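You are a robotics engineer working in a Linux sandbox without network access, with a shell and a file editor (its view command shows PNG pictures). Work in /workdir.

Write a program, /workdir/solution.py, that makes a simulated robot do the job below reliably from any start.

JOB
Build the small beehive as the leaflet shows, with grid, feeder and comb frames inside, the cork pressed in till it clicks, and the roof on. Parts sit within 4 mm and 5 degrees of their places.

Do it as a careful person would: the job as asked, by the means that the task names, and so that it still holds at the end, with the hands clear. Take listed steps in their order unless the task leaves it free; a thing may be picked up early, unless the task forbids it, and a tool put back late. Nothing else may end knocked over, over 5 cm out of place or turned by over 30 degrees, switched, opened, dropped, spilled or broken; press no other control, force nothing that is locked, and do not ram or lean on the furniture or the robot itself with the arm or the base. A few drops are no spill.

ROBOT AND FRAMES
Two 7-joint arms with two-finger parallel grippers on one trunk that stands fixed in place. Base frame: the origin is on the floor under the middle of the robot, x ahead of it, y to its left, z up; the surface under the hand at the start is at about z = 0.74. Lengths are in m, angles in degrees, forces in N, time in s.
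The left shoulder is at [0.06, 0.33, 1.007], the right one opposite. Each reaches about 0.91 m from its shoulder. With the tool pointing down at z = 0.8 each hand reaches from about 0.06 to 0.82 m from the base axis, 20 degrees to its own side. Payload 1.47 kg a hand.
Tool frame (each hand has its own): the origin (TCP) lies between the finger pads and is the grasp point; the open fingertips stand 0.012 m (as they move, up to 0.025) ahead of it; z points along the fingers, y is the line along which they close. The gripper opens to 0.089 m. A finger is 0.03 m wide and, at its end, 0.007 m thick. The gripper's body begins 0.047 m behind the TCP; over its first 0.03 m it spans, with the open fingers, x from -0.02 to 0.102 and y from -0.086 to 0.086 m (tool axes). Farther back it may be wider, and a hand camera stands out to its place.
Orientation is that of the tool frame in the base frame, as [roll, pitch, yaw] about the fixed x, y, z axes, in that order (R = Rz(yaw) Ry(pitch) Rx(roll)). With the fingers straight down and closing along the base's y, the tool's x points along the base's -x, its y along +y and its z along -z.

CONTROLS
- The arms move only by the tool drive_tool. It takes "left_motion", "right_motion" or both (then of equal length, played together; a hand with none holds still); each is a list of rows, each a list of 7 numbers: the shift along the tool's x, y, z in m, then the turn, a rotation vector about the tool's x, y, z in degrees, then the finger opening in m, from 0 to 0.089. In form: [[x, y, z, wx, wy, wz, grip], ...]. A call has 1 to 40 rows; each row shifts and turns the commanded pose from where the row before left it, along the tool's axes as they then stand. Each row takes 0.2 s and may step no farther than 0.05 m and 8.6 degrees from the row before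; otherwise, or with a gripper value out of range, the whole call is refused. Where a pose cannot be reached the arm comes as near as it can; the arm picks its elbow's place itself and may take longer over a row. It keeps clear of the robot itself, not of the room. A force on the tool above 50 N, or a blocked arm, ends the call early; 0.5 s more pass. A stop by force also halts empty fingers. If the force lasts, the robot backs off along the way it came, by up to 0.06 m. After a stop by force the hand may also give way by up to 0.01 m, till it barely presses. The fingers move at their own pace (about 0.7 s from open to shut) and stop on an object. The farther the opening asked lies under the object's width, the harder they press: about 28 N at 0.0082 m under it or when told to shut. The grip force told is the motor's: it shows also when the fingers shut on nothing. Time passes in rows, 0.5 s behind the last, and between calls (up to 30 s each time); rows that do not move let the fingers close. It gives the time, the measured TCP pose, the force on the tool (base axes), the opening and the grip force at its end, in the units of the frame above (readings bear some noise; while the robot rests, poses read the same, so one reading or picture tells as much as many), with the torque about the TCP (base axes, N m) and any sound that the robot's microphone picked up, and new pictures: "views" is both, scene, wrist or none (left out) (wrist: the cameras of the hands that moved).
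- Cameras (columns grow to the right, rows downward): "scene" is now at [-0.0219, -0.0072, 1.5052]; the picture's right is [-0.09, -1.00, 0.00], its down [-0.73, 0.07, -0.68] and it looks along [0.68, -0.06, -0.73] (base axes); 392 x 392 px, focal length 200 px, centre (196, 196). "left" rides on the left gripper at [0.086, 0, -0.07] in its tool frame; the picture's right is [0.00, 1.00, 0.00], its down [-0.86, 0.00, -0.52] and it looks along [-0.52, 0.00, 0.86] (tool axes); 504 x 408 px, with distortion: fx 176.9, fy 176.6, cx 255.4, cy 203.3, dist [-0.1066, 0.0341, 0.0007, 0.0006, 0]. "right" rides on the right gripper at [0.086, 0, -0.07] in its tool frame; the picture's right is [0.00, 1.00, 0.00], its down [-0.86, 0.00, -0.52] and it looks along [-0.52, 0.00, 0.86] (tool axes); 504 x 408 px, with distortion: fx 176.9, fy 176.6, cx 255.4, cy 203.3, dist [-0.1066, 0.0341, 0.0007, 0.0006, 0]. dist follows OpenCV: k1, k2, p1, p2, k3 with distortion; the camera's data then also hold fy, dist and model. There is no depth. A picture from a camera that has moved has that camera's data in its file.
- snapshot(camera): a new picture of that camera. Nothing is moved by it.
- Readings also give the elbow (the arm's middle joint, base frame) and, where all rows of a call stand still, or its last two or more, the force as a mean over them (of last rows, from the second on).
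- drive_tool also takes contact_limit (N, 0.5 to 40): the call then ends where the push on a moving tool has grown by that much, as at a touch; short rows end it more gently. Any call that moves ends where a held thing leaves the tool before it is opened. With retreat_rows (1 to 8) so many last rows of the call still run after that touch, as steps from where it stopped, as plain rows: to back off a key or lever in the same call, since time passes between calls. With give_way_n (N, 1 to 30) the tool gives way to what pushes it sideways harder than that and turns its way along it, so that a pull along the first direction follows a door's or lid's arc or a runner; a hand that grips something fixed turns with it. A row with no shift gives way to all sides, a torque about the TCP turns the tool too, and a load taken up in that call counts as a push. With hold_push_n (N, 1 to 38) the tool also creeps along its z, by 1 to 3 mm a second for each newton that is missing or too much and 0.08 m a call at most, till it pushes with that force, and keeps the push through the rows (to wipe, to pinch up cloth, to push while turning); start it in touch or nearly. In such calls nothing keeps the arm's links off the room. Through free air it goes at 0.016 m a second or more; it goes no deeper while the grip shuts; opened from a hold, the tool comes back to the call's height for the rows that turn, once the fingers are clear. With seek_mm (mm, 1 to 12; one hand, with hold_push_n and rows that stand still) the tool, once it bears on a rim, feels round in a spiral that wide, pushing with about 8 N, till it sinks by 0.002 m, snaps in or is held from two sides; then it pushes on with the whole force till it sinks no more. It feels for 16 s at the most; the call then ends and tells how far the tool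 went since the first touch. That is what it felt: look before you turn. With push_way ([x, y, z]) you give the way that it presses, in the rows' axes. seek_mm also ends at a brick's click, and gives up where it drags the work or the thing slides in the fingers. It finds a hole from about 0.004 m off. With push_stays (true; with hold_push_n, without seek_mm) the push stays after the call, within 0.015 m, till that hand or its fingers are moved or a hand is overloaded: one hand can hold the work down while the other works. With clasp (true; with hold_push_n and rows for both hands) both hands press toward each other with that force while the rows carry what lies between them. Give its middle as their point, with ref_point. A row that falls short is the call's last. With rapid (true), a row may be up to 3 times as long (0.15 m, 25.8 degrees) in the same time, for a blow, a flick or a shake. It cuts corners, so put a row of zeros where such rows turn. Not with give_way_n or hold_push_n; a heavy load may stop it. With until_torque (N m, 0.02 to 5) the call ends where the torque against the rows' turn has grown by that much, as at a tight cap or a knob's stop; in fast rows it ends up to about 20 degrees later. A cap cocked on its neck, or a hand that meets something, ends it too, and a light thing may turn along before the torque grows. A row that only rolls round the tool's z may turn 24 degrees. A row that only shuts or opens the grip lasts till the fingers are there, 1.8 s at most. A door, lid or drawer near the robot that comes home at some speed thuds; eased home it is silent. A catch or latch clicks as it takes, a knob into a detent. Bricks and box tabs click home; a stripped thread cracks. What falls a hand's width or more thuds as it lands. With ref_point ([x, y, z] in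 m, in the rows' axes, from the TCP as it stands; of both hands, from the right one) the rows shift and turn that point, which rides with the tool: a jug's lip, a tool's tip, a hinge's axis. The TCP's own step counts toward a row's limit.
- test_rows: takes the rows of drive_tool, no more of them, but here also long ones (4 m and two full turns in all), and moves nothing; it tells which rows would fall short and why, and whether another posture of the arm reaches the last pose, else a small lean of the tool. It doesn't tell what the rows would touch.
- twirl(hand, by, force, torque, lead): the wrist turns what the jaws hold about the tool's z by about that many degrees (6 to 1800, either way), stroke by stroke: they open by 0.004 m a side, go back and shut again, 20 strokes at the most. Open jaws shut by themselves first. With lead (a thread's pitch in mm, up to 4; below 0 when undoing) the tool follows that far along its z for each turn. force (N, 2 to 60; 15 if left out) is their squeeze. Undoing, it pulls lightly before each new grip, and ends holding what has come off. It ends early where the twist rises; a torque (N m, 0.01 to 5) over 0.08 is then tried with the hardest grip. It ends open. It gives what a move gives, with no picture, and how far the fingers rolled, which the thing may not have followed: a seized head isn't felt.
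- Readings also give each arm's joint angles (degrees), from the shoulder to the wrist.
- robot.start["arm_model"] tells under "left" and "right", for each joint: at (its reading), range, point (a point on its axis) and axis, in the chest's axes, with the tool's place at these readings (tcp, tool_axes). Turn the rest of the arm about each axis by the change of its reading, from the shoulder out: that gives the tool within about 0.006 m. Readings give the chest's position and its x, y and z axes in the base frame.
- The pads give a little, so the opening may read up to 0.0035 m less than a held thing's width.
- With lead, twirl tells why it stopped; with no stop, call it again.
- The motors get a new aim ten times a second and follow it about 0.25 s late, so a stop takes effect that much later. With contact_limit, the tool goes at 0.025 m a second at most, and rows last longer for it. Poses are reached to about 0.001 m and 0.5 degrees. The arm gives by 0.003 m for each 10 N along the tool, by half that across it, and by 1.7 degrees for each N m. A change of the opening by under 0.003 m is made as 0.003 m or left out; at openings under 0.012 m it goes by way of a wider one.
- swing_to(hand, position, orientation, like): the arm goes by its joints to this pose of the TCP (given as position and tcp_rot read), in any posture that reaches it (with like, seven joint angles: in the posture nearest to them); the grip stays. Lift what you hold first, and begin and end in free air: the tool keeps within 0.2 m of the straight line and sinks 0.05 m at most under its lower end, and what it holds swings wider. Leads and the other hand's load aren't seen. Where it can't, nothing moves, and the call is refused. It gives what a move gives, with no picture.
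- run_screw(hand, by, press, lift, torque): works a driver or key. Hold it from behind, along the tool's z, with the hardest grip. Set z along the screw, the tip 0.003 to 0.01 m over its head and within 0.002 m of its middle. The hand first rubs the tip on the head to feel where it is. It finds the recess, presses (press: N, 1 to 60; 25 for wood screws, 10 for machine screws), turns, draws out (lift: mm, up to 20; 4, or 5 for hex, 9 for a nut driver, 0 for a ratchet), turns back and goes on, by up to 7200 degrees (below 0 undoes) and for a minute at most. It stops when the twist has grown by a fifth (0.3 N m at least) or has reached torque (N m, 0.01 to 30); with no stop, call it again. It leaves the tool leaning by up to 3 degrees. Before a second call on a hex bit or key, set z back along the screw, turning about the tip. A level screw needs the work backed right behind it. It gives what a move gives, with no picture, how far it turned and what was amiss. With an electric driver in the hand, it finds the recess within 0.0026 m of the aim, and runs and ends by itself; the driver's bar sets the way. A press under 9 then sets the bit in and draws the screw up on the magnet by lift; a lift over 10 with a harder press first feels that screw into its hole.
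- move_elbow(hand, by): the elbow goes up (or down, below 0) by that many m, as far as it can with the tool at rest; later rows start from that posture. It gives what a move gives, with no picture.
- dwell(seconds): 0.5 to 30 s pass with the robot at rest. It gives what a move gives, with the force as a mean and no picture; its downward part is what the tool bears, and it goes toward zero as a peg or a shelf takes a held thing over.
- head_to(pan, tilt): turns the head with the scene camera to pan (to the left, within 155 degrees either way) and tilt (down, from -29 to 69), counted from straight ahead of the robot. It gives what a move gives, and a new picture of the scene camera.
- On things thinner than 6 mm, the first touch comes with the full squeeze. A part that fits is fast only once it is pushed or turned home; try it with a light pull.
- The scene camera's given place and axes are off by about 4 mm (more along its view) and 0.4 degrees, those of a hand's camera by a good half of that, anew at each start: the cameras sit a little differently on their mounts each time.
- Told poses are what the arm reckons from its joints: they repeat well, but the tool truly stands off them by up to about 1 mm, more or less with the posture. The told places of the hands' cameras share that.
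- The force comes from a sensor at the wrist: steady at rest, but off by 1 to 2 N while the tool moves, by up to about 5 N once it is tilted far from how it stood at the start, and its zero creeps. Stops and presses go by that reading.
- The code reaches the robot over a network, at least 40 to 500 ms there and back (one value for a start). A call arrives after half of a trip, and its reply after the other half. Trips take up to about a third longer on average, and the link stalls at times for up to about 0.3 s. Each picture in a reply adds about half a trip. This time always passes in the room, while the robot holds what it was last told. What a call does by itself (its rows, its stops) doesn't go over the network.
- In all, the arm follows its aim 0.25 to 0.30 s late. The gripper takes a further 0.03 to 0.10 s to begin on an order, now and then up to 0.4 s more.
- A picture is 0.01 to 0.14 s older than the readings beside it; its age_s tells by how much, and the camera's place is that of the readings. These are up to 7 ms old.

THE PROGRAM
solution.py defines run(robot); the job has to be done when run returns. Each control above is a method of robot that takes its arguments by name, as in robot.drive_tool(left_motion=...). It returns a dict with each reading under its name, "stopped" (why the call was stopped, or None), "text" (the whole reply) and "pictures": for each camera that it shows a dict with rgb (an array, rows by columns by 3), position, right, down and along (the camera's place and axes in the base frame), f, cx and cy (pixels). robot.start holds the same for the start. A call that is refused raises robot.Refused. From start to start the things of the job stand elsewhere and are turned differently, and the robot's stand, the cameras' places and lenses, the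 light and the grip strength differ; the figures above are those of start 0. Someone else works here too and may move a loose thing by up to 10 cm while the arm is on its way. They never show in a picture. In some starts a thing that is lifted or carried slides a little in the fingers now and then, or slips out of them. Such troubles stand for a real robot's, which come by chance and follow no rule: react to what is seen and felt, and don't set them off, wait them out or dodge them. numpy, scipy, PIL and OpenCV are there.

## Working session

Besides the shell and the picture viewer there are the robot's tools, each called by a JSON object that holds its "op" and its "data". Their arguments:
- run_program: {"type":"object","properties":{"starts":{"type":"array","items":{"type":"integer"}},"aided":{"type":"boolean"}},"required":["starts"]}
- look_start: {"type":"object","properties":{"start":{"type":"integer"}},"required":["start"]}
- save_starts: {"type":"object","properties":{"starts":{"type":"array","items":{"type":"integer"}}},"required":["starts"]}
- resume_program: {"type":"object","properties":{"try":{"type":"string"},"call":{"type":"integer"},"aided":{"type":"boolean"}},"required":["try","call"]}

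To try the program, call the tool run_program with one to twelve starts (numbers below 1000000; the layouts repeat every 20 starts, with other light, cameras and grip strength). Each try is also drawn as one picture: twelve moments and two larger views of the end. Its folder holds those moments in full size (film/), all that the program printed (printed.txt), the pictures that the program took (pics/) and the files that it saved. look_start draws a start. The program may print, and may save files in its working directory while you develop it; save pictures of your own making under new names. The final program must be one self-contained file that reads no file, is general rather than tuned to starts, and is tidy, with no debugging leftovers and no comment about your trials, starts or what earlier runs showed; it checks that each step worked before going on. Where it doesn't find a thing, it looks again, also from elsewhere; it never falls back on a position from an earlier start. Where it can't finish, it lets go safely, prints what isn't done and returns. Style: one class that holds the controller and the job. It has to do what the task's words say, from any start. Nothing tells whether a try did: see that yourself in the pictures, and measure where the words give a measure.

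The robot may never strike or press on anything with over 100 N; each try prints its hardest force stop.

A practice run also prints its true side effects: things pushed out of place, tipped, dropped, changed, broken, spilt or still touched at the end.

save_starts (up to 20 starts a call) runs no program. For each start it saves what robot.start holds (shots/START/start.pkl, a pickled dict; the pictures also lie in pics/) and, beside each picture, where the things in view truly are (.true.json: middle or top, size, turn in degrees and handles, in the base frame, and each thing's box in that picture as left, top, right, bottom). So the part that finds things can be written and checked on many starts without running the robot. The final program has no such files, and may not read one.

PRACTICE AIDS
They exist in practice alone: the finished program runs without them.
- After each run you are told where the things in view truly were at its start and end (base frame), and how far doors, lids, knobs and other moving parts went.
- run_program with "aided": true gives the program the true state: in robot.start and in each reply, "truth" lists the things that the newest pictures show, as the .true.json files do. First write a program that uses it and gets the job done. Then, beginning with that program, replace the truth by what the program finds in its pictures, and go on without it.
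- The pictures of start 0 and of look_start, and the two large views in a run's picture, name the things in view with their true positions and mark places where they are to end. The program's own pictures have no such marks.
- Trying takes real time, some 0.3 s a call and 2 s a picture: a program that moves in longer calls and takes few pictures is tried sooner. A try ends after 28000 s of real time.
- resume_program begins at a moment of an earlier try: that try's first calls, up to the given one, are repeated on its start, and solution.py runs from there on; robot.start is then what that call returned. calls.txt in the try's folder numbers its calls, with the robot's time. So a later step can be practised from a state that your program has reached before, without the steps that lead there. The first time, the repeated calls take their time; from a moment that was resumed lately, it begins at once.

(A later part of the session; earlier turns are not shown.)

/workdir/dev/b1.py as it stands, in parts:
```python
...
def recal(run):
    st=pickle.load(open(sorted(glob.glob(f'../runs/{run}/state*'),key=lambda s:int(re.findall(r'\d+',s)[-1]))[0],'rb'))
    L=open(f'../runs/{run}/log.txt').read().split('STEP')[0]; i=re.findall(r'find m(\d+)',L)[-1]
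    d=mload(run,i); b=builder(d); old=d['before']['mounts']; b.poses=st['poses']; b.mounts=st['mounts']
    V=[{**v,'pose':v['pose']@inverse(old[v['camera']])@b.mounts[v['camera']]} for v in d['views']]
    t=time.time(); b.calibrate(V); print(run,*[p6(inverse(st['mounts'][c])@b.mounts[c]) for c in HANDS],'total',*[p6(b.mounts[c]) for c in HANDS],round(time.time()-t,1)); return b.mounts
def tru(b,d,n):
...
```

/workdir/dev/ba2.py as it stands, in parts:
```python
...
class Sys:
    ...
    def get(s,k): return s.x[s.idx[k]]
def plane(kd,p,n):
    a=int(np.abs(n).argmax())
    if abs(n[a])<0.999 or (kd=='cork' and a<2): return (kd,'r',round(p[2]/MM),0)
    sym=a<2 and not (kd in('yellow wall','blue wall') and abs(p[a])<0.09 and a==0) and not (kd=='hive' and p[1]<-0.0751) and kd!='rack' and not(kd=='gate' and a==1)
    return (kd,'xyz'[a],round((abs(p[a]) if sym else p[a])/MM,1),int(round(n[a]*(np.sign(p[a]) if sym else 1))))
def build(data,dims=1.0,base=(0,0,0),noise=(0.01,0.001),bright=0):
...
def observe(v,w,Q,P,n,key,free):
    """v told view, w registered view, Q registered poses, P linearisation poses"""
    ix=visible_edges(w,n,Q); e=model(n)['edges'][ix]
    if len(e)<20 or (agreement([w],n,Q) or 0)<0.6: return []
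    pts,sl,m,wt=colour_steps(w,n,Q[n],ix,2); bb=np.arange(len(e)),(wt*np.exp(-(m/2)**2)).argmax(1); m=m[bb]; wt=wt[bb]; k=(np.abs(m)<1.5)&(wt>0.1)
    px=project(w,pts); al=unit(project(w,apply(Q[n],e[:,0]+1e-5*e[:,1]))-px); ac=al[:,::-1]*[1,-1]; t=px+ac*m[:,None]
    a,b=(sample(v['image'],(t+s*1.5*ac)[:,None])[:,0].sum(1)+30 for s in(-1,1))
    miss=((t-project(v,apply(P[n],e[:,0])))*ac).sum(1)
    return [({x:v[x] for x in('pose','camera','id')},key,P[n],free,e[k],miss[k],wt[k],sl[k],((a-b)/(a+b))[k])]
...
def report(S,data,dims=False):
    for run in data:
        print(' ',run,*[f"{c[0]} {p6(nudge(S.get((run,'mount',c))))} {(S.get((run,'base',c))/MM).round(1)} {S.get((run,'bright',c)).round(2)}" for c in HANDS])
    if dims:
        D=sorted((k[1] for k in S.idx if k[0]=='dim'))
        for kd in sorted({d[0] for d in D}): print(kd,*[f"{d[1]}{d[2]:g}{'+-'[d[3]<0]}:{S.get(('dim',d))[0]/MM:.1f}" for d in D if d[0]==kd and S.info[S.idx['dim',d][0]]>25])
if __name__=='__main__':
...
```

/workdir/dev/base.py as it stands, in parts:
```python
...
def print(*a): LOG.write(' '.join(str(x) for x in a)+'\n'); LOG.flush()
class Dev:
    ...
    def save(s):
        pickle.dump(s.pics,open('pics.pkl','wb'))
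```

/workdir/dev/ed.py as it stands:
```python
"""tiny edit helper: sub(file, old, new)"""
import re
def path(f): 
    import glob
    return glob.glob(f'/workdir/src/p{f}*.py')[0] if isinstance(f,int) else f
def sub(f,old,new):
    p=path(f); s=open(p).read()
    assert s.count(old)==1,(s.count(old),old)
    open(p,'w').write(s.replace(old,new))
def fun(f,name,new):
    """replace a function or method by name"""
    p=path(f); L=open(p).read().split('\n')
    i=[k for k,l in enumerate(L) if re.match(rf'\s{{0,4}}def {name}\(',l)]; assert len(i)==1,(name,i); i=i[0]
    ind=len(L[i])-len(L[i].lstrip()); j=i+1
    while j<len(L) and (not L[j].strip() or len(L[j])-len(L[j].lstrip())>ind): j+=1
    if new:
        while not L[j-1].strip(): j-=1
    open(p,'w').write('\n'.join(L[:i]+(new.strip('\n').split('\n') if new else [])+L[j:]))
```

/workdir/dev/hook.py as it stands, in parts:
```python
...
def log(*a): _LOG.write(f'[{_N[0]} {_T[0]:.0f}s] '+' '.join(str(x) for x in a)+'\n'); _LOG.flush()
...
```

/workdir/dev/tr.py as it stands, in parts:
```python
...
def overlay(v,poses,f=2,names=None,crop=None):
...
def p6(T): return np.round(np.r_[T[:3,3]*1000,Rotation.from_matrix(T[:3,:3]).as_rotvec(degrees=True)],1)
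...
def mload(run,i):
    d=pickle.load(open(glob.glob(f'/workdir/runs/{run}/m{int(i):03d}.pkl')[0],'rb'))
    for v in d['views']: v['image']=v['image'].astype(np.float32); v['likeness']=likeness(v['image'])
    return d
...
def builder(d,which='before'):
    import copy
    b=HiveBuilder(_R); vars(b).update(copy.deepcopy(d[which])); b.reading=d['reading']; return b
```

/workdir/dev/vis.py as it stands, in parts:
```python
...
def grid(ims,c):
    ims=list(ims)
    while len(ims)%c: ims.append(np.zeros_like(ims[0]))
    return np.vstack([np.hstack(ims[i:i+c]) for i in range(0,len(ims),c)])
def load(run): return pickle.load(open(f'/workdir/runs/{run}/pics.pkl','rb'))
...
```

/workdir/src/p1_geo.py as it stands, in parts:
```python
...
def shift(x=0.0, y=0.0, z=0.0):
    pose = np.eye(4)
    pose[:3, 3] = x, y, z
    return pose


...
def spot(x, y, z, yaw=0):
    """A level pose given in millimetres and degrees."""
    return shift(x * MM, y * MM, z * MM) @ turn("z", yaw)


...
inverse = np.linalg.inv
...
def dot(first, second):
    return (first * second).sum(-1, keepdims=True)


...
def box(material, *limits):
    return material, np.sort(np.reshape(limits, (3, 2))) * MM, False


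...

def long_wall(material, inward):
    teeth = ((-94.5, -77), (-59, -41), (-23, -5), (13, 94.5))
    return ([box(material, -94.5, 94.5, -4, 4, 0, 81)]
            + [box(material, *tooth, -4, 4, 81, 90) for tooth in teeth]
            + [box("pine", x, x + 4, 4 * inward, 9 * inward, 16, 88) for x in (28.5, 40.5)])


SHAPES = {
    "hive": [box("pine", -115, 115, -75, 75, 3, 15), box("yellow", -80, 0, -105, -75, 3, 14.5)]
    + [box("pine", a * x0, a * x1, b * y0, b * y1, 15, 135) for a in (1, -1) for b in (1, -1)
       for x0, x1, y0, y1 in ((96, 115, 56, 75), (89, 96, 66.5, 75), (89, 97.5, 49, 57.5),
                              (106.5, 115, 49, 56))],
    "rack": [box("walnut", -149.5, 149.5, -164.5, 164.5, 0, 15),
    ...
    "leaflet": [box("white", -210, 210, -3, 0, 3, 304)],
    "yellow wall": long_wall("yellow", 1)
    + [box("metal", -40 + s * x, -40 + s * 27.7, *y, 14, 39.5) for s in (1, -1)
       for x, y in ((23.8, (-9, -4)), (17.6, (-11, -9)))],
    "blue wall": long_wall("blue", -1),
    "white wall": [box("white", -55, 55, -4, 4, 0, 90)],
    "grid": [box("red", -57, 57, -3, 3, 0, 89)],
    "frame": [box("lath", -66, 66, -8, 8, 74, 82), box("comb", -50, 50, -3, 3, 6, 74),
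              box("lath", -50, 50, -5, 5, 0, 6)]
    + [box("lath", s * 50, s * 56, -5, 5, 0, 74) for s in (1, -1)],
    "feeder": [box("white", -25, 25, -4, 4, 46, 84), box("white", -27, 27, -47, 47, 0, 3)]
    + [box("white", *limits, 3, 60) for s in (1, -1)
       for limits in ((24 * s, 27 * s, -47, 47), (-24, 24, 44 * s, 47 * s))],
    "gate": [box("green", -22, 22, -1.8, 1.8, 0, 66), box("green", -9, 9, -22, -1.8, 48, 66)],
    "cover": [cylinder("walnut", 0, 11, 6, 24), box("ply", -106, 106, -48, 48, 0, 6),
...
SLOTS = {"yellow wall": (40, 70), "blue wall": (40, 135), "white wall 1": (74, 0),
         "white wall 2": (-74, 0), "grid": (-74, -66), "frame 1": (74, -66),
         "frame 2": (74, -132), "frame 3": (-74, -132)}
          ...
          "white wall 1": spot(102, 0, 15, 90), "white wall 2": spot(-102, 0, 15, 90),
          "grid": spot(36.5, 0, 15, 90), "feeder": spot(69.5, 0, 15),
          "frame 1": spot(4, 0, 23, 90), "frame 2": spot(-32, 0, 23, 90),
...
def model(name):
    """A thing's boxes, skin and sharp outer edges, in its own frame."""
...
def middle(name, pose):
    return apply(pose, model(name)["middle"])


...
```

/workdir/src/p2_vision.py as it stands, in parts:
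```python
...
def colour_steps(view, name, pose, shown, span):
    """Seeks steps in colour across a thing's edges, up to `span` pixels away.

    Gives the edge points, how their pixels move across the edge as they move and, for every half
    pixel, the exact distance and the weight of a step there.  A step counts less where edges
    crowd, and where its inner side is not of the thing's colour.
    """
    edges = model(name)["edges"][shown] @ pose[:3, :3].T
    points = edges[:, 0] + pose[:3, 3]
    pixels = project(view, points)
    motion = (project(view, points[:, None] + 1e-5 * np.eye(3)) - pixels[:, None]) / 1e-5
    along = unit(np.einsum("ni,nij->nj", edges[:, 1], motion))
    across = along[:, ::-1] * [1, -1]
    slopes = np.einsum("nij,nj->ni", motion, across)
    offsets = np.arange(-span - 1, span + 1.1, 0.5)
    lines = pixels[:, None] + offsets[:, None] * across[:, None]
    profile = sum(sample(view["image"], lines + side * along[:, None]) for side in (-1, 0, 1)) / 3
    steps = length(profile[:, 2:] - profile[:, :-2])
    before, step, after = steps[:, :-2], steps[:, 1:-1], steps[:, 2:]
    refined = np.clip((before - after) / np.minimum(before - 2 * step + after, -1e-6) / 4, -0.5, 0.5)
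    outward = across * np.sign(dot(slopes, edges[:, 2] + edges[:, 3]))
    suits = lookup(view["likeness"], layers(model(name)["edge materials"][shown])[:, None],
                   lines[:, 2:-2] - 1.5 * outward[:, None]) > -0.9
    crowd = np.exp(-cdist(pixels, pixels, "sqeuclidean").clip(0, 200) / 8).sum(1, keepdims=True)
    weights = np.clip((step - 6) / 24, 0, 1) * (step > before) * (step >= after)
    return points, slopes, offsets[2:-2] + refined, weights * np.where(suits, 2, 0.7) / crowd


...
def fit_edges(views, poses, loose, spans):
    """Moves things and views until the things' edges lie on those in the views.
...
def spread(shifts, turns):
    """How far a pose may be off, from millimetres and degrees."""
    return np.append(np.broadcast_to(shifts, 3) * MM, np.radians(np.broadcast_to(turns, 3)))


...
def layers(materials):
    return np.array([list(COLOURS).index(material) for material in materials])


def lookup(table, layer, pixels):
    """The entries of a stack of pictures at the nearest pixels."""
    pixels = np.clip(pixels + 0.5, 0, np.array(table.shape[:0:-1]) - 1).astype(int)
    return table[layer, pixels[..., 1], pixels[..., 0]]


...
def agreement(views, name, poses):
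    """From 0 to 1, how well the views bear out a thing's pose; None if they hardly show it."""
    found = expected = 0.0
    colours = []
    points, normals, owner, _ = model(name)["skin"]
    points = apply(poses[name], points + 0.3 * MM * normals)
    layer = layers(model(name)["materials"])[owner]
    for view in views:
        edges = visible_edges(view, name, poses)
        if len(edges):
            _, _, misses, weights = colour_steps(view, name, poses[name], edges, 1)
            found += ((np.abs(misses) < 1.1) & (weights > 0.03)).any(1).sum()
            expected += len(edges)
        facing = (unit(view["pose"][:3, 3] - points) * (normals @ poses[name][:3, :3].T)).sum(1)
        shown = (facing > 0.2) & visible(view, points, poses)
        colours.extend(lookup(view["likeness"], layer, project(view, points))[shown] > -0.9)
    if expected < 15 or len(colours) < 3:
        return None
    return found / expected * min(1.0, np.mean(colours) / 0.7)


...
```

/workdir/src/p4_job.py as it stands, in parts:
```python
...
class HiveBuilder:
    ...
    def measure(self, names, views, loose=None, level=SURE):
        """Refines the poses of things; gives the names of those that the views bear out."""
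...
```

View /workdir/view/a.png

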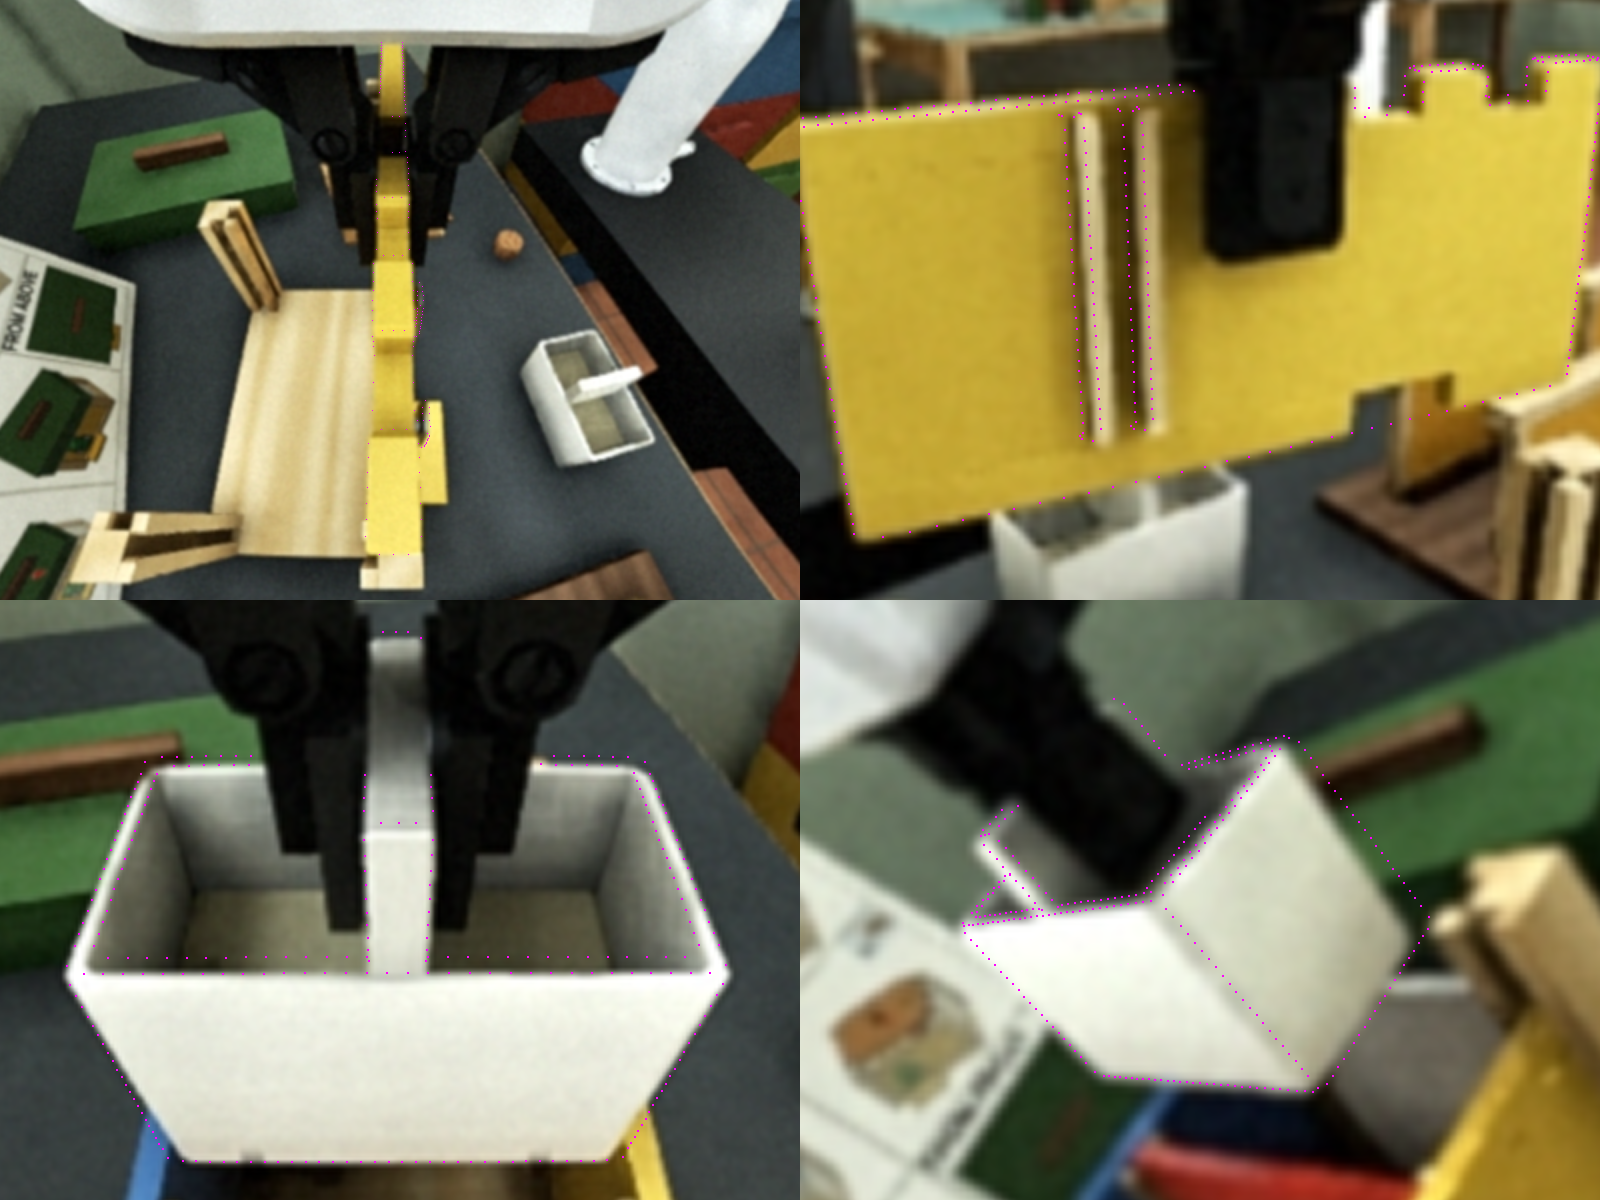

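```bash
cd /workdir/dev && grep -hE ' m[0-9]+ .*feeder' ../runs/010_start6/log.txt ../runs/011_start6/log.txt ../runs/012_start{1,2,8}/log.txt | grep -v find | awk '{print $3,$4,$7}' | tr '\n' ';'; cat > z2.py <<'E'
from tr import *
ims=[]
for r,i in (('012_start1',54),('012_start8',77)):
    d=mload(r,i); P=d['after']['poses']; V=d['views']
    V,P,_=fit_edges(V,P,[(['feeder'],P['feeder'],spread((3,3,2),(.2,.2,3)))],(10,2,1.5,1.5))
    print(agreement(V,'feeder',P),p6(inverse(d['after']['poses']['feeder'])@P['feeder']))
    ims.append(overlay(V[0],P,7,['feeder'],(900,640)))
vis.save('a',vis.grid(ims,2))
E
python3 z2.py
```

```text
m1 l 0.81;m2 l 0.19;m4 l 0.78;m5 l 0.81;m6 lr 0.78;m7 lr 0.90;m53 r 0.81;m54 r 0.84;m55 rl 0.76;m56 rl 0.44;m57 rl 0.08;m69 rl 0.77;m70 rl 0.33;m71 rl 0.24;m83 rl 0.75;m84 rl 0.37;m85 rl 0.69;m86 rl 0.17;m98 rl 0.81;m99 rl 0.21;m17 sllllrrrr 0.85;m33 sllllrrrr 0.84;m49 sllllrrrr 0.84;m65 sllllrrrr 0.83;m81 sllllrrrr 0.84;m38 sllll 0.90;m62 r 0.76;m63 r 0.01;m75 sllllrrrr 0.10;m76 r 0.76;m77 r 0.73;m78 rl 0.78;m79 rl 0.68;m80 rl 0.25;m92 rl 0.46;m93 rl 0.51;0.881619937694704 [ 0.3 -0.1  0.6 -0.1  0.   0. ]
0.7383784538746246 [-0.7  0.   0.8 -0.   0.   0. ]
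```

View /workdir/view/a.png

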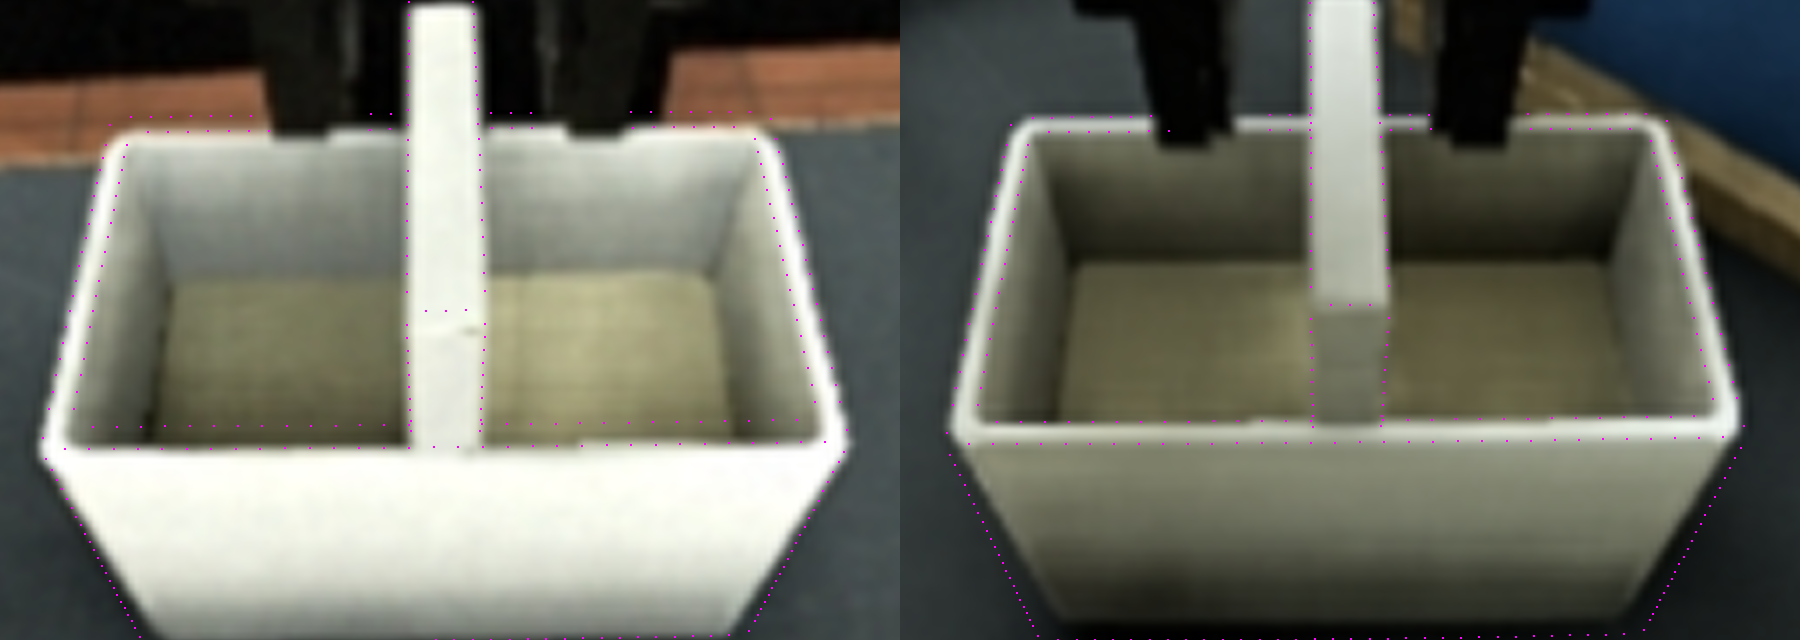

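```bash
cd /workdir/dev && python3 - <<'E'
from ed import *
fun(1,'long_wall','''
def long_wall(material, inward, feet):
    teeth = ((-94.5, -77), (-59, -41), (-23, -5), (13, 94.5))
    return ([box(material, -94.5, 94.5, -4, 4, 12, 81)]
            + [box(material, *foot, -4, 4, 0, 12) for foot in feet]
            + [box(material, *tooth, -4, 4, 81, 90) for tooth in teeth]
            + [box("pine", x, x + 4, 4 * inward, 9 * inward, 16, 88) for x in (28.5, 40.5)])
''')
sub(1,'long_wall("yellow", 1)','long_wall("yellow", 1, [(-94.5, -55), (-25, 94.5)])')
sub(1,'long_wall("blue", -1)','long_wall("blue", -1, [(-94.5, 94.5)])')
sub(1,'''    "feeder": [box("white", -25, 25, -4, 4, 46, 84), box("white", -27, 27, -47, 47, 0, 3)]
    + [box("white", *limits, 3, 60) for s in (1, -1)
       for limits in ((24 * s, 27 * s, -47, 47), (-24, 24, 44 * s, 47 * s))],''','''    "feeder": [box("white", -25, 25, -4, 4, 46, 84), box("white", -24.5, 24.5, -44.5, 44.5, 0, 3)]
    + [box("white", *limits, 0, 60) for s in (1, -1)
       for limits in ((24.5 * s, 27 * s, -44.5, 44.5), (-24.5, 24.5, 44.5 * s, 47 * s))],''')
sub(2,'''    outward = across * np.sign(dot(slopes, edges[:, 2] + edges[:, 3]))
    suits = lookup(view["likeness"], layers(model(name)["edge materials"][shown])[:, None],
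                   lines[:, 2:-2] - 1.5 * outward[:, None]) > -0.9
''','''    outward = 1.5 * across * np.sign(dot(slopes, edges[:, 2] + edges[:, 3]))
    inner, outer = (lookup(view["likeness"], layers(model(name)["edge materials"][shown])[:, None],
                           lines[:, 2:-2] + side * outward[:, None]) > -0.9 for side in (-1, 1))
    on_outline = (dot((view["pose"][:3, 3] - points)[:, None], edges[:, 2:]) < 0).any(1)
    suits = inner & (outer | on_outline)
''')
sub(2,"and where its inner side is not of the thing's colour.","and where the thing's faces beside it are not of their colour.")
sub('ba2.py',"abs(p[a])<0.09 and a==0)","(abs(p[a])<0.09 and a==0 or a==1 and abs(p[a])>0.0041))")
E
cat > ba3.py <<'E'
from ba2 import *
import b1, os
def collect3(run,M):
    L=open(f'../runs/{run}/log.txt').read(); obs=[]; cnt={}
    for i,c,n,a,rest in re.findall(r' m(\d+) (lr|rl|l|r) \| ([a-z ]+\d?) ([01]\.\d\d) \([^)]*\)(.*)\n',L):
        cnt[c,n]=cnt.get((c,n),0)+1
        if cnt[c,n]>(2 if len(c)==1 else 1 if n!='gate' else 4) or float(a)<.5: continue
        d=mload(run,i); b=builder(d,'after'); m=M or b.mounts
        V=[{**v,'pose':v['pose']@inverse(b.mounts[v['camera']])@m[v['camera']]} for v in d['views']]
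        names=['hive',n] if 'hive' in rest else [n]
        b.measure(names,V,level=0.3); W=b1.S['v']; P=b.poses
        for j,(v,w) in enumerate(zip(V,W)):
            v['id']=(i,j)
            for k in names:
                if k=='cork' and (np.abs(P[k][2,2])<.9): continue
                free=spread(9,3) if k!='hive' and (b.held or k=='gate') else spread((9,9,0),(0.5*(k in SLOTS),0,3))
                (w2,),Q,_=fit_edges([w],P,[([k],shift(*middle(k,P[k])),spread(1,.5))],(2,2,2))
                obs+=observe(v,w2,Q,P,k,(k,i),free)
    return obs
data={}
MM_=pickle.load(open('/tmp/M.pkl','rb')) if os.path.exists('/tmp/M.pkl') else {}
for r in sys.argv[1:]:
    if r not in MM_:
        try: MM_[r]=b1.recal(r)
        except Exception: MM_[r]=None
    data[r]=collect3(r,MM_[r])
pickle.dump(MM_,open('/tmp/M.pkl','wb'))
S=build(data,dims=1,bright=1,noise=(0.5,0.07)); report(S,{},True)
E
export OMP_NUM_THREADS=1 OPENBLAS_NUM_THREADS=1; time python3 ba3.py 008_start6 010_start6 011_start6 012_start1 012_start2 012_start8 | cut -c1-600
```

```text
008_start6 [-0.7  0.   0.6 -0.   0.1  0.1] [-0.5  0.7  0.9  0.1  0.1  0. ] total [ 1.  -0.5 -1.4 -0.1  0.1  0.1] [-1.6 -1.1 -3.5  0.  -0.3  0.3] 2.8
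012_start1 [-0.1 -0.7  0.7 -0.1  0.  -0. ] [-0.2 -0.1  0.3  0.  -0.  -0. ] total [ 1.9 -1.2 -2.8 -0.2 -0.2  0.2] [1.4 2.4 2.1 0.4 0.  0.4] 2.8
012_start2 [ 0.2  0.   0.1  0.  -0.   0.1] [-0.4  0.3  0.3  0.   0.   0. ] total [ 0.1  2.1  0.6  0.2  0.5 -0.5] [-2.5  0.5  5.   0.3 -0.1 -0.5] 2.7
012_start8 [-0.2 -0.   0.8 -0.   0.  -0. ] [-0.6 -0.1  0.6  0.   0.1 -0. ] total [-0.3  2.8 -1.5 -0.   0.1  0.1] [ 1.2  1.8  0.2  0.2 -0.1  0.2] 2.7
rms 0.356 med 0.146
blue wall x-77+:-0.6 x-59-:0.2 x-41+:-0.6 x94.5+:0.3 y-9-:0.1 y4+:-0.1 z90+:-0.8
cork r24+:-0.3 z24+:0.1
cover r24+:-0.1 x88+:0.1 x106+:-0.0 y48+:-0.4 y66+:-0.1 z6+:-0.4
feeder x24.5-:0.1 x24.5+:-0.6 x27+:-0.6 y4+:-0.0 y44.5-:-0.0 y44.5+:-0.0 y47+:-0.2 z0-:-1.5 z60+:-0.7 z84+:-0.9
frame x66+:-0.1 y8+:-0.0 z82+:-0.1
gate x9+:-0.4 x22+:-0.1 y-1.8-:-0.3 y1.8+:-0.6 z0-:0.0 z66+:-0.3
grid x57+:0.2 y3+:-0.1 z89+:-0.7
hive x-80-:-0.2 x0+:-0.5 x89-:-0.3 x96-:-0.3 x97.5+:-0.0 x106.5-:-0.4 x115+:0.2 y-105-:-0.0 y49-:-0.2 y56-:-0.2 y57.5+:-0.1 y66.5-:-0.3 y75+:0.0 z3-:-0.6 z14.5+:-1.1 z15+:-1.3 z135+:-0.4
roof x124.6+:-0.1 y9+:-0.2 y84.7+:-0.2 z48+:-0.5
white wall x55+:-0.1 y4+:-0.1 z0-:-0.7 z90+:-0.8
yellow wall x-77+:-1.0 x-59-:0.3 x-41+:-0.8 x-23-:0.3 x94.5+:0.4 y-11-:0.2 y4+:-0.0 y9+:0.0 z0-:-0.3 z90+:-0.5
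real	0m32.016s
user	0m30.756s
sys	0m0.988s
```

```bash
cd /workdir/dev && python3 - <<'E'
from ed import *
p=path(1); s=open(p).read().replace('94.5','94.8'); open(p,'w').write(s)
sub(1,'((-94.8, -77), (-59, -41), (-23, -5), (13, 94.8))','((-94.8, -77.5), (-59, -41.5), (-23, -5.5), (13, 94.8))')
sub(1,'''box("white", -25, 25, -4, 4, 46, 84), box("white", -24.5, 24.5, -44.5, 44.5, 0, 3)]
    + [box("white", *limits, 0, 60) for s in (1, -1)
       for limits in ((24.5 * s, 27 * s, -44.5, 44.5), (-24.5, 24.5, 44.5 * s, 47 * s))],''','''box("white", -24.4, 24.4, -4, 4, 46, 83.5), box("white", -24.4, 24.4, -44.5, 44.5, 0, 3)]
    + [box("white", *limits, 1.5, 59.6) for s in (1, -1)
       for limits in ((24.4 * s, 26.5 * s, -44.5, 44.5), (-24, 24, 44.5 * s, 46.8 * s))],''')
sub('ba2.py',"[0]]>25]","[0]]>5]")
sub('ba2.py',"(wt>0.1)","(wt>0.03)")
E
export OMP_NUM_THREADS=1 OPENBLAS_NUM_THREADS=1; python3 ba3.py 008_start6 010_start6 011_start6 012_start1 012_start2 012_start8 | cut -c1-700
```

```text
rms 0.360 med 0.152
blue wall x-77.5+:-0.6 x-59-:0.2 x-41.5+:-0.3 x-23-:0.3 x-5.5+:-0.2 x13-:0.2 x40.5-:1.2 x44.5+:-1.2 x94.8+:0.1 y-9-:0.1 y4+:-0.1 z0-:-0.3 z88+:-0.5 z90+:-0.8
cork r7+:0.2 r24+:-0.3 z24+:0.1
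cover r6+:0.3 r24+:-0.1 x88+:0.1 x106+:-0.0 y48+:-0.4 y66+:-0.1 z0-:-0.9 z6+:-0.4 z24+:-0.1
feeder x24+:-0.4 x24.4-:0.0 x24.4+:0.3 x26.5+:-0.3 y4+:-0.0 y44.5-:-0.1 y44.5+:0.0 y46.8+:0.1 z0-:-0.0 z1.5-:-0.7 z59.6+:-0.7 z83.5+:-0.6
frame x56+:-0.2 x66+:-0.1 y5+:-0.6 y8+:-0.0 z0-:-0.1 z74-:1.3 z82+:-0.1
gate x9+:-0.4 x22+:-0.1 y-22-:-0.2 y-1.8-:-0.3 y1.8+:-0.6 z0-:-0.0 z48-:-0.3 z66+:-0.3
grid x57+:0.2 y3+:-0.1 z0-:-0.2 z89+:-0.7
hive x-80-:-0.2 x0+:-0.5 x89-:-0.3 x96-:-0.3 x97.5+:-0.0 x106.5-:-0.4 x115+:0.2 y-105-:-0.0 y49-:-0.2 y56-:-0.2 y57.5+:-0.1 y66.5-:-0.3 y75+:0.0 z3-:-0.5 z14.5+:-1.1 z15+:-1.3 z135+:-0.4
roof x55+:-0.4 x124.6+:-0.1 y9+:-0.2 y84.7+:-0.2 z48+:-0.5 z69+:-0.6
white wall x55+:-0.1 y4+:-0.1 z0-:-0.6 z90+:-0.8
yellow wall x-77.5+:-0.7 x-67.7-:-0.2 x-63.8+:-0.3 x-59-:0.5 x-57.6+:0.0 x-41.5+:-0.5 x-23-:0.6 x-22.4-:-0.0 x-12.3+:-0.3 x-5.5+:-0.5 x13-:-0.0 x44.5+:-0.6 x94.8+:0.1 y-11-:0.1 y-9+:-0.4 y4+:-0.0 y9+:0.2 z0-:-0.3 z12-:0.4 z39.5+:-0.2 z88+:-1.0 z90+:-0.4
```

```bash
cd /workdir/dev && python3 - <<'E'
from ed import *
sub(1,'for x in (28.5, 40.5)]','for x in (28.5, 39.5)]')
sub(1,'"grid": spot(36.5,','"grid": spot(36,')
sub(1,'((-94.8, -77.5), (-59, -41.5), (-23, -5.5), (13, 94.8))','((-94.8, -77.7), (-58.7, -41.7), (-22.7, -5.7), (13.3, 94.8))')
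sub(1,'''box("lath", -66, 66, -8, 8, 74, 82), box("comb", -50, 50, -3, 3, 6, 74),
              box("lath", -50, 50, -5, 5, 0, 6)]
    + [box("lath", s * 50, s * 56, -5, 5, 0, 74) for s in (1, -1)],''','''box("lath", -66, 66, -8, 8, 73, 82), box("comb", -50, 50, -3, 3, 6, 73),
              box("lath", -50, 50, -4.5, 4.5, 0, 6)]
    + [box("lath", s * 50, s * 56, -4.5, 4.5, 0, 73) for s in (1, -1)],''')
sub(1,'box("green", -22, 22, -1.8, 1.8, 0, 66), box("green", -9, 9, -22, -1.8, 48, 66)','box("green", -22, 22, -1.5, 1.5, 0, 66), box("green", -9, 9, -22, -1.5, 48, 66)')
sub(1,'box("white", -55, 55, -4, 4, 0, 90)','box("white", -55, 55, -4, 4, 0.5, 89.5)')
sub(1,'box("pine", -115, 115, -75, 75, 3, 15), box("yellow", -80, 0, -105, -75, 3, 14.5)','box("pine", -115, 115, -75, 75, 3, 14.2), box("yellow", -80, 0, -105, -75, 3, 14)')
sub(1,'b * y0, b * y1, 15, 135)','b * y0, b * y1, 14.2, 135)')
sub(1,'''((96, 115, 56, 75), (89, 96, 66.5, 75), (89, 97.5, 49, 57.5),
                              (106.5, 115, 49, 56))''','''((96.3, 115, 56.2, 75), (89.2, 96.3, 66.7, 75), (89.2, 97.5, 49.2, 57.4),
                              (106.8, 115, 49.2, 56.2))''')
sub('b1.py',"print(run,*[p6(","os.environ.get('C') and print(run,*[p6(")
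E
export OMP_NUM_THREADS=1 OPENBLAS_NUM_THREADS=1; (python3 b1.py 012_start1 012_start8 > /tmp/o1 2>&1 & python3 b1.py 012_start2 > /tmp/o2 2>&1; wait; cat /tmp/o1 /tmp/o2 | tr -s ' ')
```

```text
 yellow wall m4 n11 first [0.1 0.7 0.6] max [1.9 1.1 0.7] @14 ag [0.79 0.96] inhand [-0.5 1.2 1.2 -0.6 -0.1 -0.3] range [1.9 1. 0.8 0.6 0.8 0.1] 0.2s
 blue wall m18 n10 first [0.5 0.7 0.3] max [2.1 1.9 0.7] @27 ag [0.83 0.94] inhand [-1.2 0.7 -0. 0.3 -0.2 -0.3] range [1.1 2.4 0.4 1.5 0.3 0.1] 0.3s
 white wall 1 m31 n7 first [-0.2 0.3 0.9] max [1.2 0.9 1.1] @32 ag [0.76 0.87] inhand [ 0.4 0.6 0.2 0. -0.3 -0.3] range [4.2 1.2 1.2 1.1 5.2 0.3] 0.2s
 white wall 2 m41 n2 first [-0.4 -0.1 0.4] max [1.6 0.4 0.7] @42 ag [0.68 0.87] inhand [-0.9 -0.4 1.1 -0.1 -0.4 -0.3] range [1. 0. 0.1 0.2 0.9 0. ] 0.2s
 grid m46 n3 first [ 0.4 -0.3 1.1] max [0.4 0.3 1.1] @46 ag [0.93 0.89] inhand [ 1.5 1.2 0.7 -0.1 -0.5 -0.4] range [0.3 0.2 1.1 0.2 0.2 0.1] 0.3s
 feeder m55 n12 first [-0.7 -0.5 0.9] max [4.3 0.5 1.4] @98 ag [0.14 0.81] inhand [ 2.6 -0.4 1.2 -0.2 1.3 -0.3] range [7.5 0.7 1.1 0.4 7.8 0.2] 0.3s
 yellow wall m4 n2 first [-0.6 -0.4 -0.2] max [0.8 0.4 0.7] @5 ag [0.78 0.89] inhand [ 0.5 0.9 -16. 0.1 0.1 -0.2] range [0.7 0. 0.3 0.1 0. 0. ] 0.2s
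 blue wall m9 n2 first [-0.2 -0.2 0.1] max [0.6 0.2 0.4] @10 ag [0.86 0.93] inhand [ 4.6 -0.3 -0.3 -0.4 -0.6 -0.2] range [1.1 0.3 0.7 0.2 0.5 0. ] 0.2s
 white wall 1 m14 n5 first [-0.3 0.1 0.6] max [0.6 0.8 1.3] @17 ag [0.78 0.92] inhand [ 0.1 -0. 0.2 -0.1 -0.2 -0.2] range [4. 1.1 1. 0.6 3.6 0.2] 0.2s
 white wall 2 m22 n12 first [ 0.2 -0.1 0.6] max [1.2 0.5 0.8] @27 ag [0.88 0.88] inhand [ 0. 0. 0.5 -0.3 -0. -0.1] range [0.6 0.4 0.3 0.3 0.4 0.1] 0.2s
 grid m51 n5 first [ 0.2 -0.2 0.5] max [0.7 0.5 0.5] @53 ag [0.86 0.91] inhand [ 0.3 -0.2 0.5 0.1 -0. -0.1] range [0.6 0.2 0.4 0.2 0.2 0.1] 0.3s
 feeder m78 n5 first [1.9 0.3 0. ] max [4. 1.2 1. ] @80 ag [0.35 0.79] inhand [ 1.9 0.6 0.3 -0.1 -1.3 -0.3] range [0.8 0.1 1.7 0.2 1.1 0.3] 0.3s
 yellow wall m7 n2 first [-0.8 1. -0.3] max [0.9 1. 0.3] @7 ag [0.7 0.87] inhand [0.1 0.3 0.1 0.1 0.2 0.3] range [0.2 0. 0.4 0.1 0.5 0. ] 0.2s
```

```bash
cd /workdir/dev && python3 - <<'E'
from ed import *
sub('b1.py',"        d=mload(run,i); b=builder(d)\n        if not b.held","        if os.environ.get('V','') not in n: continue\n        d=mload(run,i); b=builder(d)\n        if not b.held")
E
export OMP_NUM_THREADS=1 OPENBLAS_NUM_THREADS=1; V=feeder SHOW="78:0:4 78:1:7 80:0:3 80:1:6" python3 b1.py 012_start8 | tr -s ' '; grep -E 'seated feeder|INPLACE feeder' ../runs/01*/log.txt | cut -c9-150
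```

```text
 [78. 1.89 0.26 0.02 0.86 0.88 1.9 0.6 0.3 -0.1 -1.3 -0.3 0.32] h 133
 [79. 2.44 1.2 -0.32 0.35 0.84 1.8 0.5 -0.4 -0.3 -0.4 -0.2 0.26] h 16
 [80. 4. -0.24 0.27 0.45 0.79 2.6 0.6 -0. -0.2 -1.5 0. 0.27] h 24
 [92. 1.14 0.23 1.03 0.88 0.86 2. 0.6 0.7 -0.1 -1.4 -0.2 0.38] h 168
 [93. 0.82 0.27 0.84 0.81 0.83 2.1 0.5 1.3 -0.1 -1.5 -0.2 0.37] h 142
 feeder m78 n5 first [1.9 0.3 0. ] max [4. 1.2 1. ] @80 ag [0.35 0.79] inhand [ 1.9 0.6 0.3 -0.1 -1.3 -0.3] range [0.8 0.1 1.7 0.2 1.1 0.3] 0.3s
010_start6/log.txt:[59 501s] INPLACE feeder True (2.7 1.0 -0.1 0.0 -0.4 0.5)
012_start1/log.txt:[331 535s]  seated feeder False (-5.0 1.7 -2.2 0.2 5.0 -0.3) truth [ 1.2 -0.4  0. ] yaw 0 tilt 0
012_start1/log.txt:[364 602s]  seated feeder False (-6.9 0.8 -2.6 -0.0 8.0 -0.1) truth [ 1.2 -0.3  0. ] yaw 1 tilt 0
012_start1/log.txt:[397 669s]  seated feeder False (-12.7 -0.4 -2.5 -0.1 15.2 -0.2) truth [ 4.3 -0.6  0. ] yaw 0 tilt 1
012_start1/log.txt:[403 674s]  seated feeder False (7.8 -1.2 8.3 -0.1 -9.6 -0.2) truth [ 2.3 -0.8  7. ] yaw 0 tilt 10
012_start8/log.txt:[319 635s] INPLACE feeder False (-18.1 163.5 -15.0 0.0 0.0 -47.7) truth [-18.2 162.8 -15. ] yaw 43 tilt 0
012_start8/log.txt:[340 684s]  seated feeder False (13.9 -0.7 -24.8 -0.2 -6.9 0.0) truth [-1.1  0.9  1. ] yaw 0 tilt 2
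012_start8/log.txt:[372 756s]  seated feeder False (11.8 0.7 73.0 0.5 -19.1 -0.0) truth [-19.5   1.5 110. ] yaw 0 tilt 55
```

View /workdir/view/a.png

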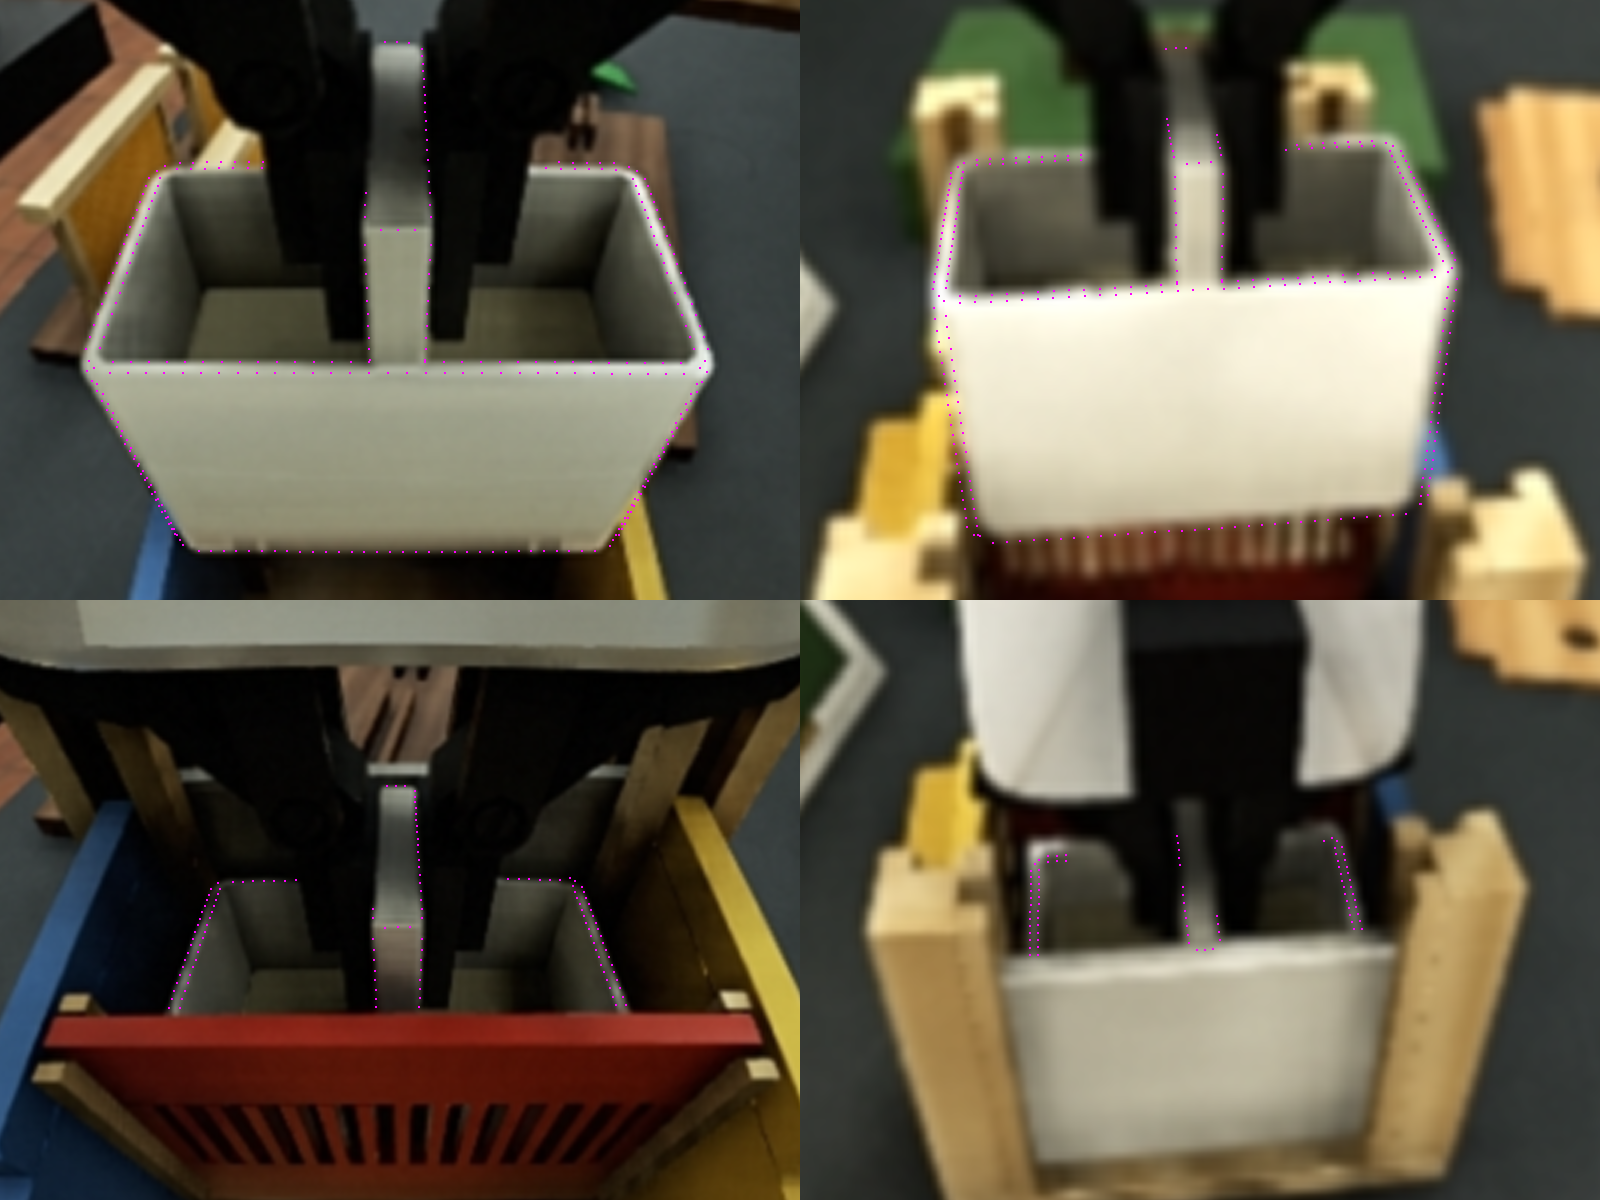

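```bash
cd /workdir/dev && python3 - <<'E'
from ed import *
sub(1,'''box("white", -24.4, 24.4, -4, 4, 46, 83.5), box("white", -24.4, 24.4, -44.5, 44.5, 0, 3)]
    + [box("white", *limits, 1.5, 59.6) for s in (1, -1)
       for limits in ((24.4 * s, 26.5 * s, -44.5, 44.5), (-24, 24, 44.5 * s, 46.8 * s))],''','''box("white", -24, 24, -4, 4, 46, 83.5), box("white", -23, 23, -44, 44, 0, 3)]
    + [box("white", *limits, low, high) for s in (1, -1)
       for x, y, low, high in ((24.9, 45.7, 1, 15), (25.25, 46.05, 15, 30), (25.6, 46.4, 30, 45),
                               (25.95, 46.75, 45, 59.6))
       for limits in (((x - 2) * s, x * s, 2 - y, y - 2), (2 - x, x - 2, (y - 2) * s, y * s))],''')
sub(2,"min(1.0, np.mean(colours) / 0.7)","np.clip(np.mean(colours) / 0.7, 0.5, 1)")
E
export OMP_NUM_THREADS=1 OPENBLAS_NUM_THREADS=1; (python3 ba3.py 010_start6 012_start1 012_start8 | grep feeder | cut -c1-700 > /tmp/o1 & (V=feeder python3 b1.py 012_start8 012_start1;  V="white wall 1" K=3 python3 b1.py 012_start8 012_start1) | grep '^  *\[' | tr -s ' ' >/tmp/o2; wait; cat /tmp/o1 /tmp/o2)
```

```text
feeder x22.9+:0.1 x23.2+:0.0 x23.6+:0.1 x24-:-0.3 x24+:0.3 x24.9+:-0.4 x25.2+:0.1 x25.6+:0.2 x26+:0.5 y4+:-0.1 y43.7+:0.2 y44+:0.1 y44.4+:0.2 y44.8-:0.2 y44.8+:0.3 y45.7+:-0.6 y46+:-0.2 y46.4+:-0.1 y46.8+:0.1 z1-:0.6 z59.6+:-0.0 z83.5+:0.5
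 [78. 0.95 0.31 -0.02 0.96 0.88 0.5 0.7 0.3 -0.1 -0.6 -0.2 0.35] h 133
 [79. 1.58 1.31 -0.4 0.44 0.85 2.1 0.7 -0.4 -0.1 -1.8 -0.1 0.27] h 16
 [80. 4.46 -0.24 0.13 0.47 0.79 3.4 0.6 -0.1 -0.2 -2.1 0.1 0.29] h 24
 [92. 0.35 0.22 0.82 0.91 0.86 0.6 0.5 0.5 -0.2 -0.6 -0.2 0.43] h 169
 [93. 0.07 0.28 0.74 0.88 0.83 0.7 0.5 1.1 -0.1 -0.7 -0.3 0.39] h 143
 [55. 0.17 -0.47 0.86 0.91 0.9 4.1 -0.3 1.1 -0.2 0.5 -0.2 0.4 ] h 134
 [56. -0.86 0.12 0.09 0.44 0.91 3. -0.2 0.2 -0.2 0.8 -0.3 0.31] h 15
 [57. -1.25 -0.5 0.27 0.41 0.93 3. -0.3 0.5 -0.2 1.2 -0.3 0.35] h 18
 [69. -0.66 0.1 0.64 0.9 0.91 4. -0.3 1.2 -0.2 0.4 -0.2 0.38] h 137
 [70. -0.8 -0.06 0.09 0.38 0.93 3.4 -0.3 0.4 -0.1 0.6 -0.4 0.32] h 15
 [71. -2.86 -0.15 0.59 0.43 0.86 2.2 0.1 0.6 0.1 1.4 -0.3 0.31] h 19
 [83. -2.12 -0.22 1.55 0.85 0.83 3.7 0.1 1.5 0.1 0.6 -0.4 0.39] h 139
 [84. -4.62 0.09 0.26 0.38 0.87 2.7 0. 0.3 0. 0.2 -0.4 0.31] h 15
 [85. -1.94 -0.42 0.8 0.84 0.84 -2.8 0.3 0.4 0.2 6.7 -0.5 0.34] h 23
 [86. -4.69 0.08 0.08 0.42 0.86 -4.7 0.2 0.6 0.1 7.8 -0.3 0.34] h 16
 [98. -3.19 0.05 0.63 0.87 0.81 -1.9 -0.2 1.3 -0.1 6.8 -0.3 0.35] h 148
 [99. -4.11 -0.07 0.36 0.39 0.8 -3.1 -0. 0.6 -0.1 7.1 -0.3 0.3 ] h 17
 [14. -0.29 0.15 0.57 0.95 0.94 0.1 0. 0.2 -0.1 -0.2 -0.2 0.26] h 164
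 [15. -0.47 0.41 0.98 0.88 0.92 -1.5 0.3 0.8 0.1 1.5 -0.2 0.19] h 16
 [16. -0.67 0.9 0.45 0.85 0.95 0.3 0.9 -0.2 0.3 -0.8 -0.4 0.2 ] h 17
 [31. -0.17 0.29 0.84 0.94 0.95 0.4 0.6 0.2 0. -0.3 -0.3 0.26] h 164
 [32. -1.17 -0.5 -0.48 0.77 0.9 1.2 0.3 -1. -0.1 -0.8 -0.3 0.2 ] h 15
 [33. 0.14 -0.95 -0.92 0.83 0.87 1.3 0. -0.8 -0.3 -0.9 -0.1 0.2 ] h 15
```

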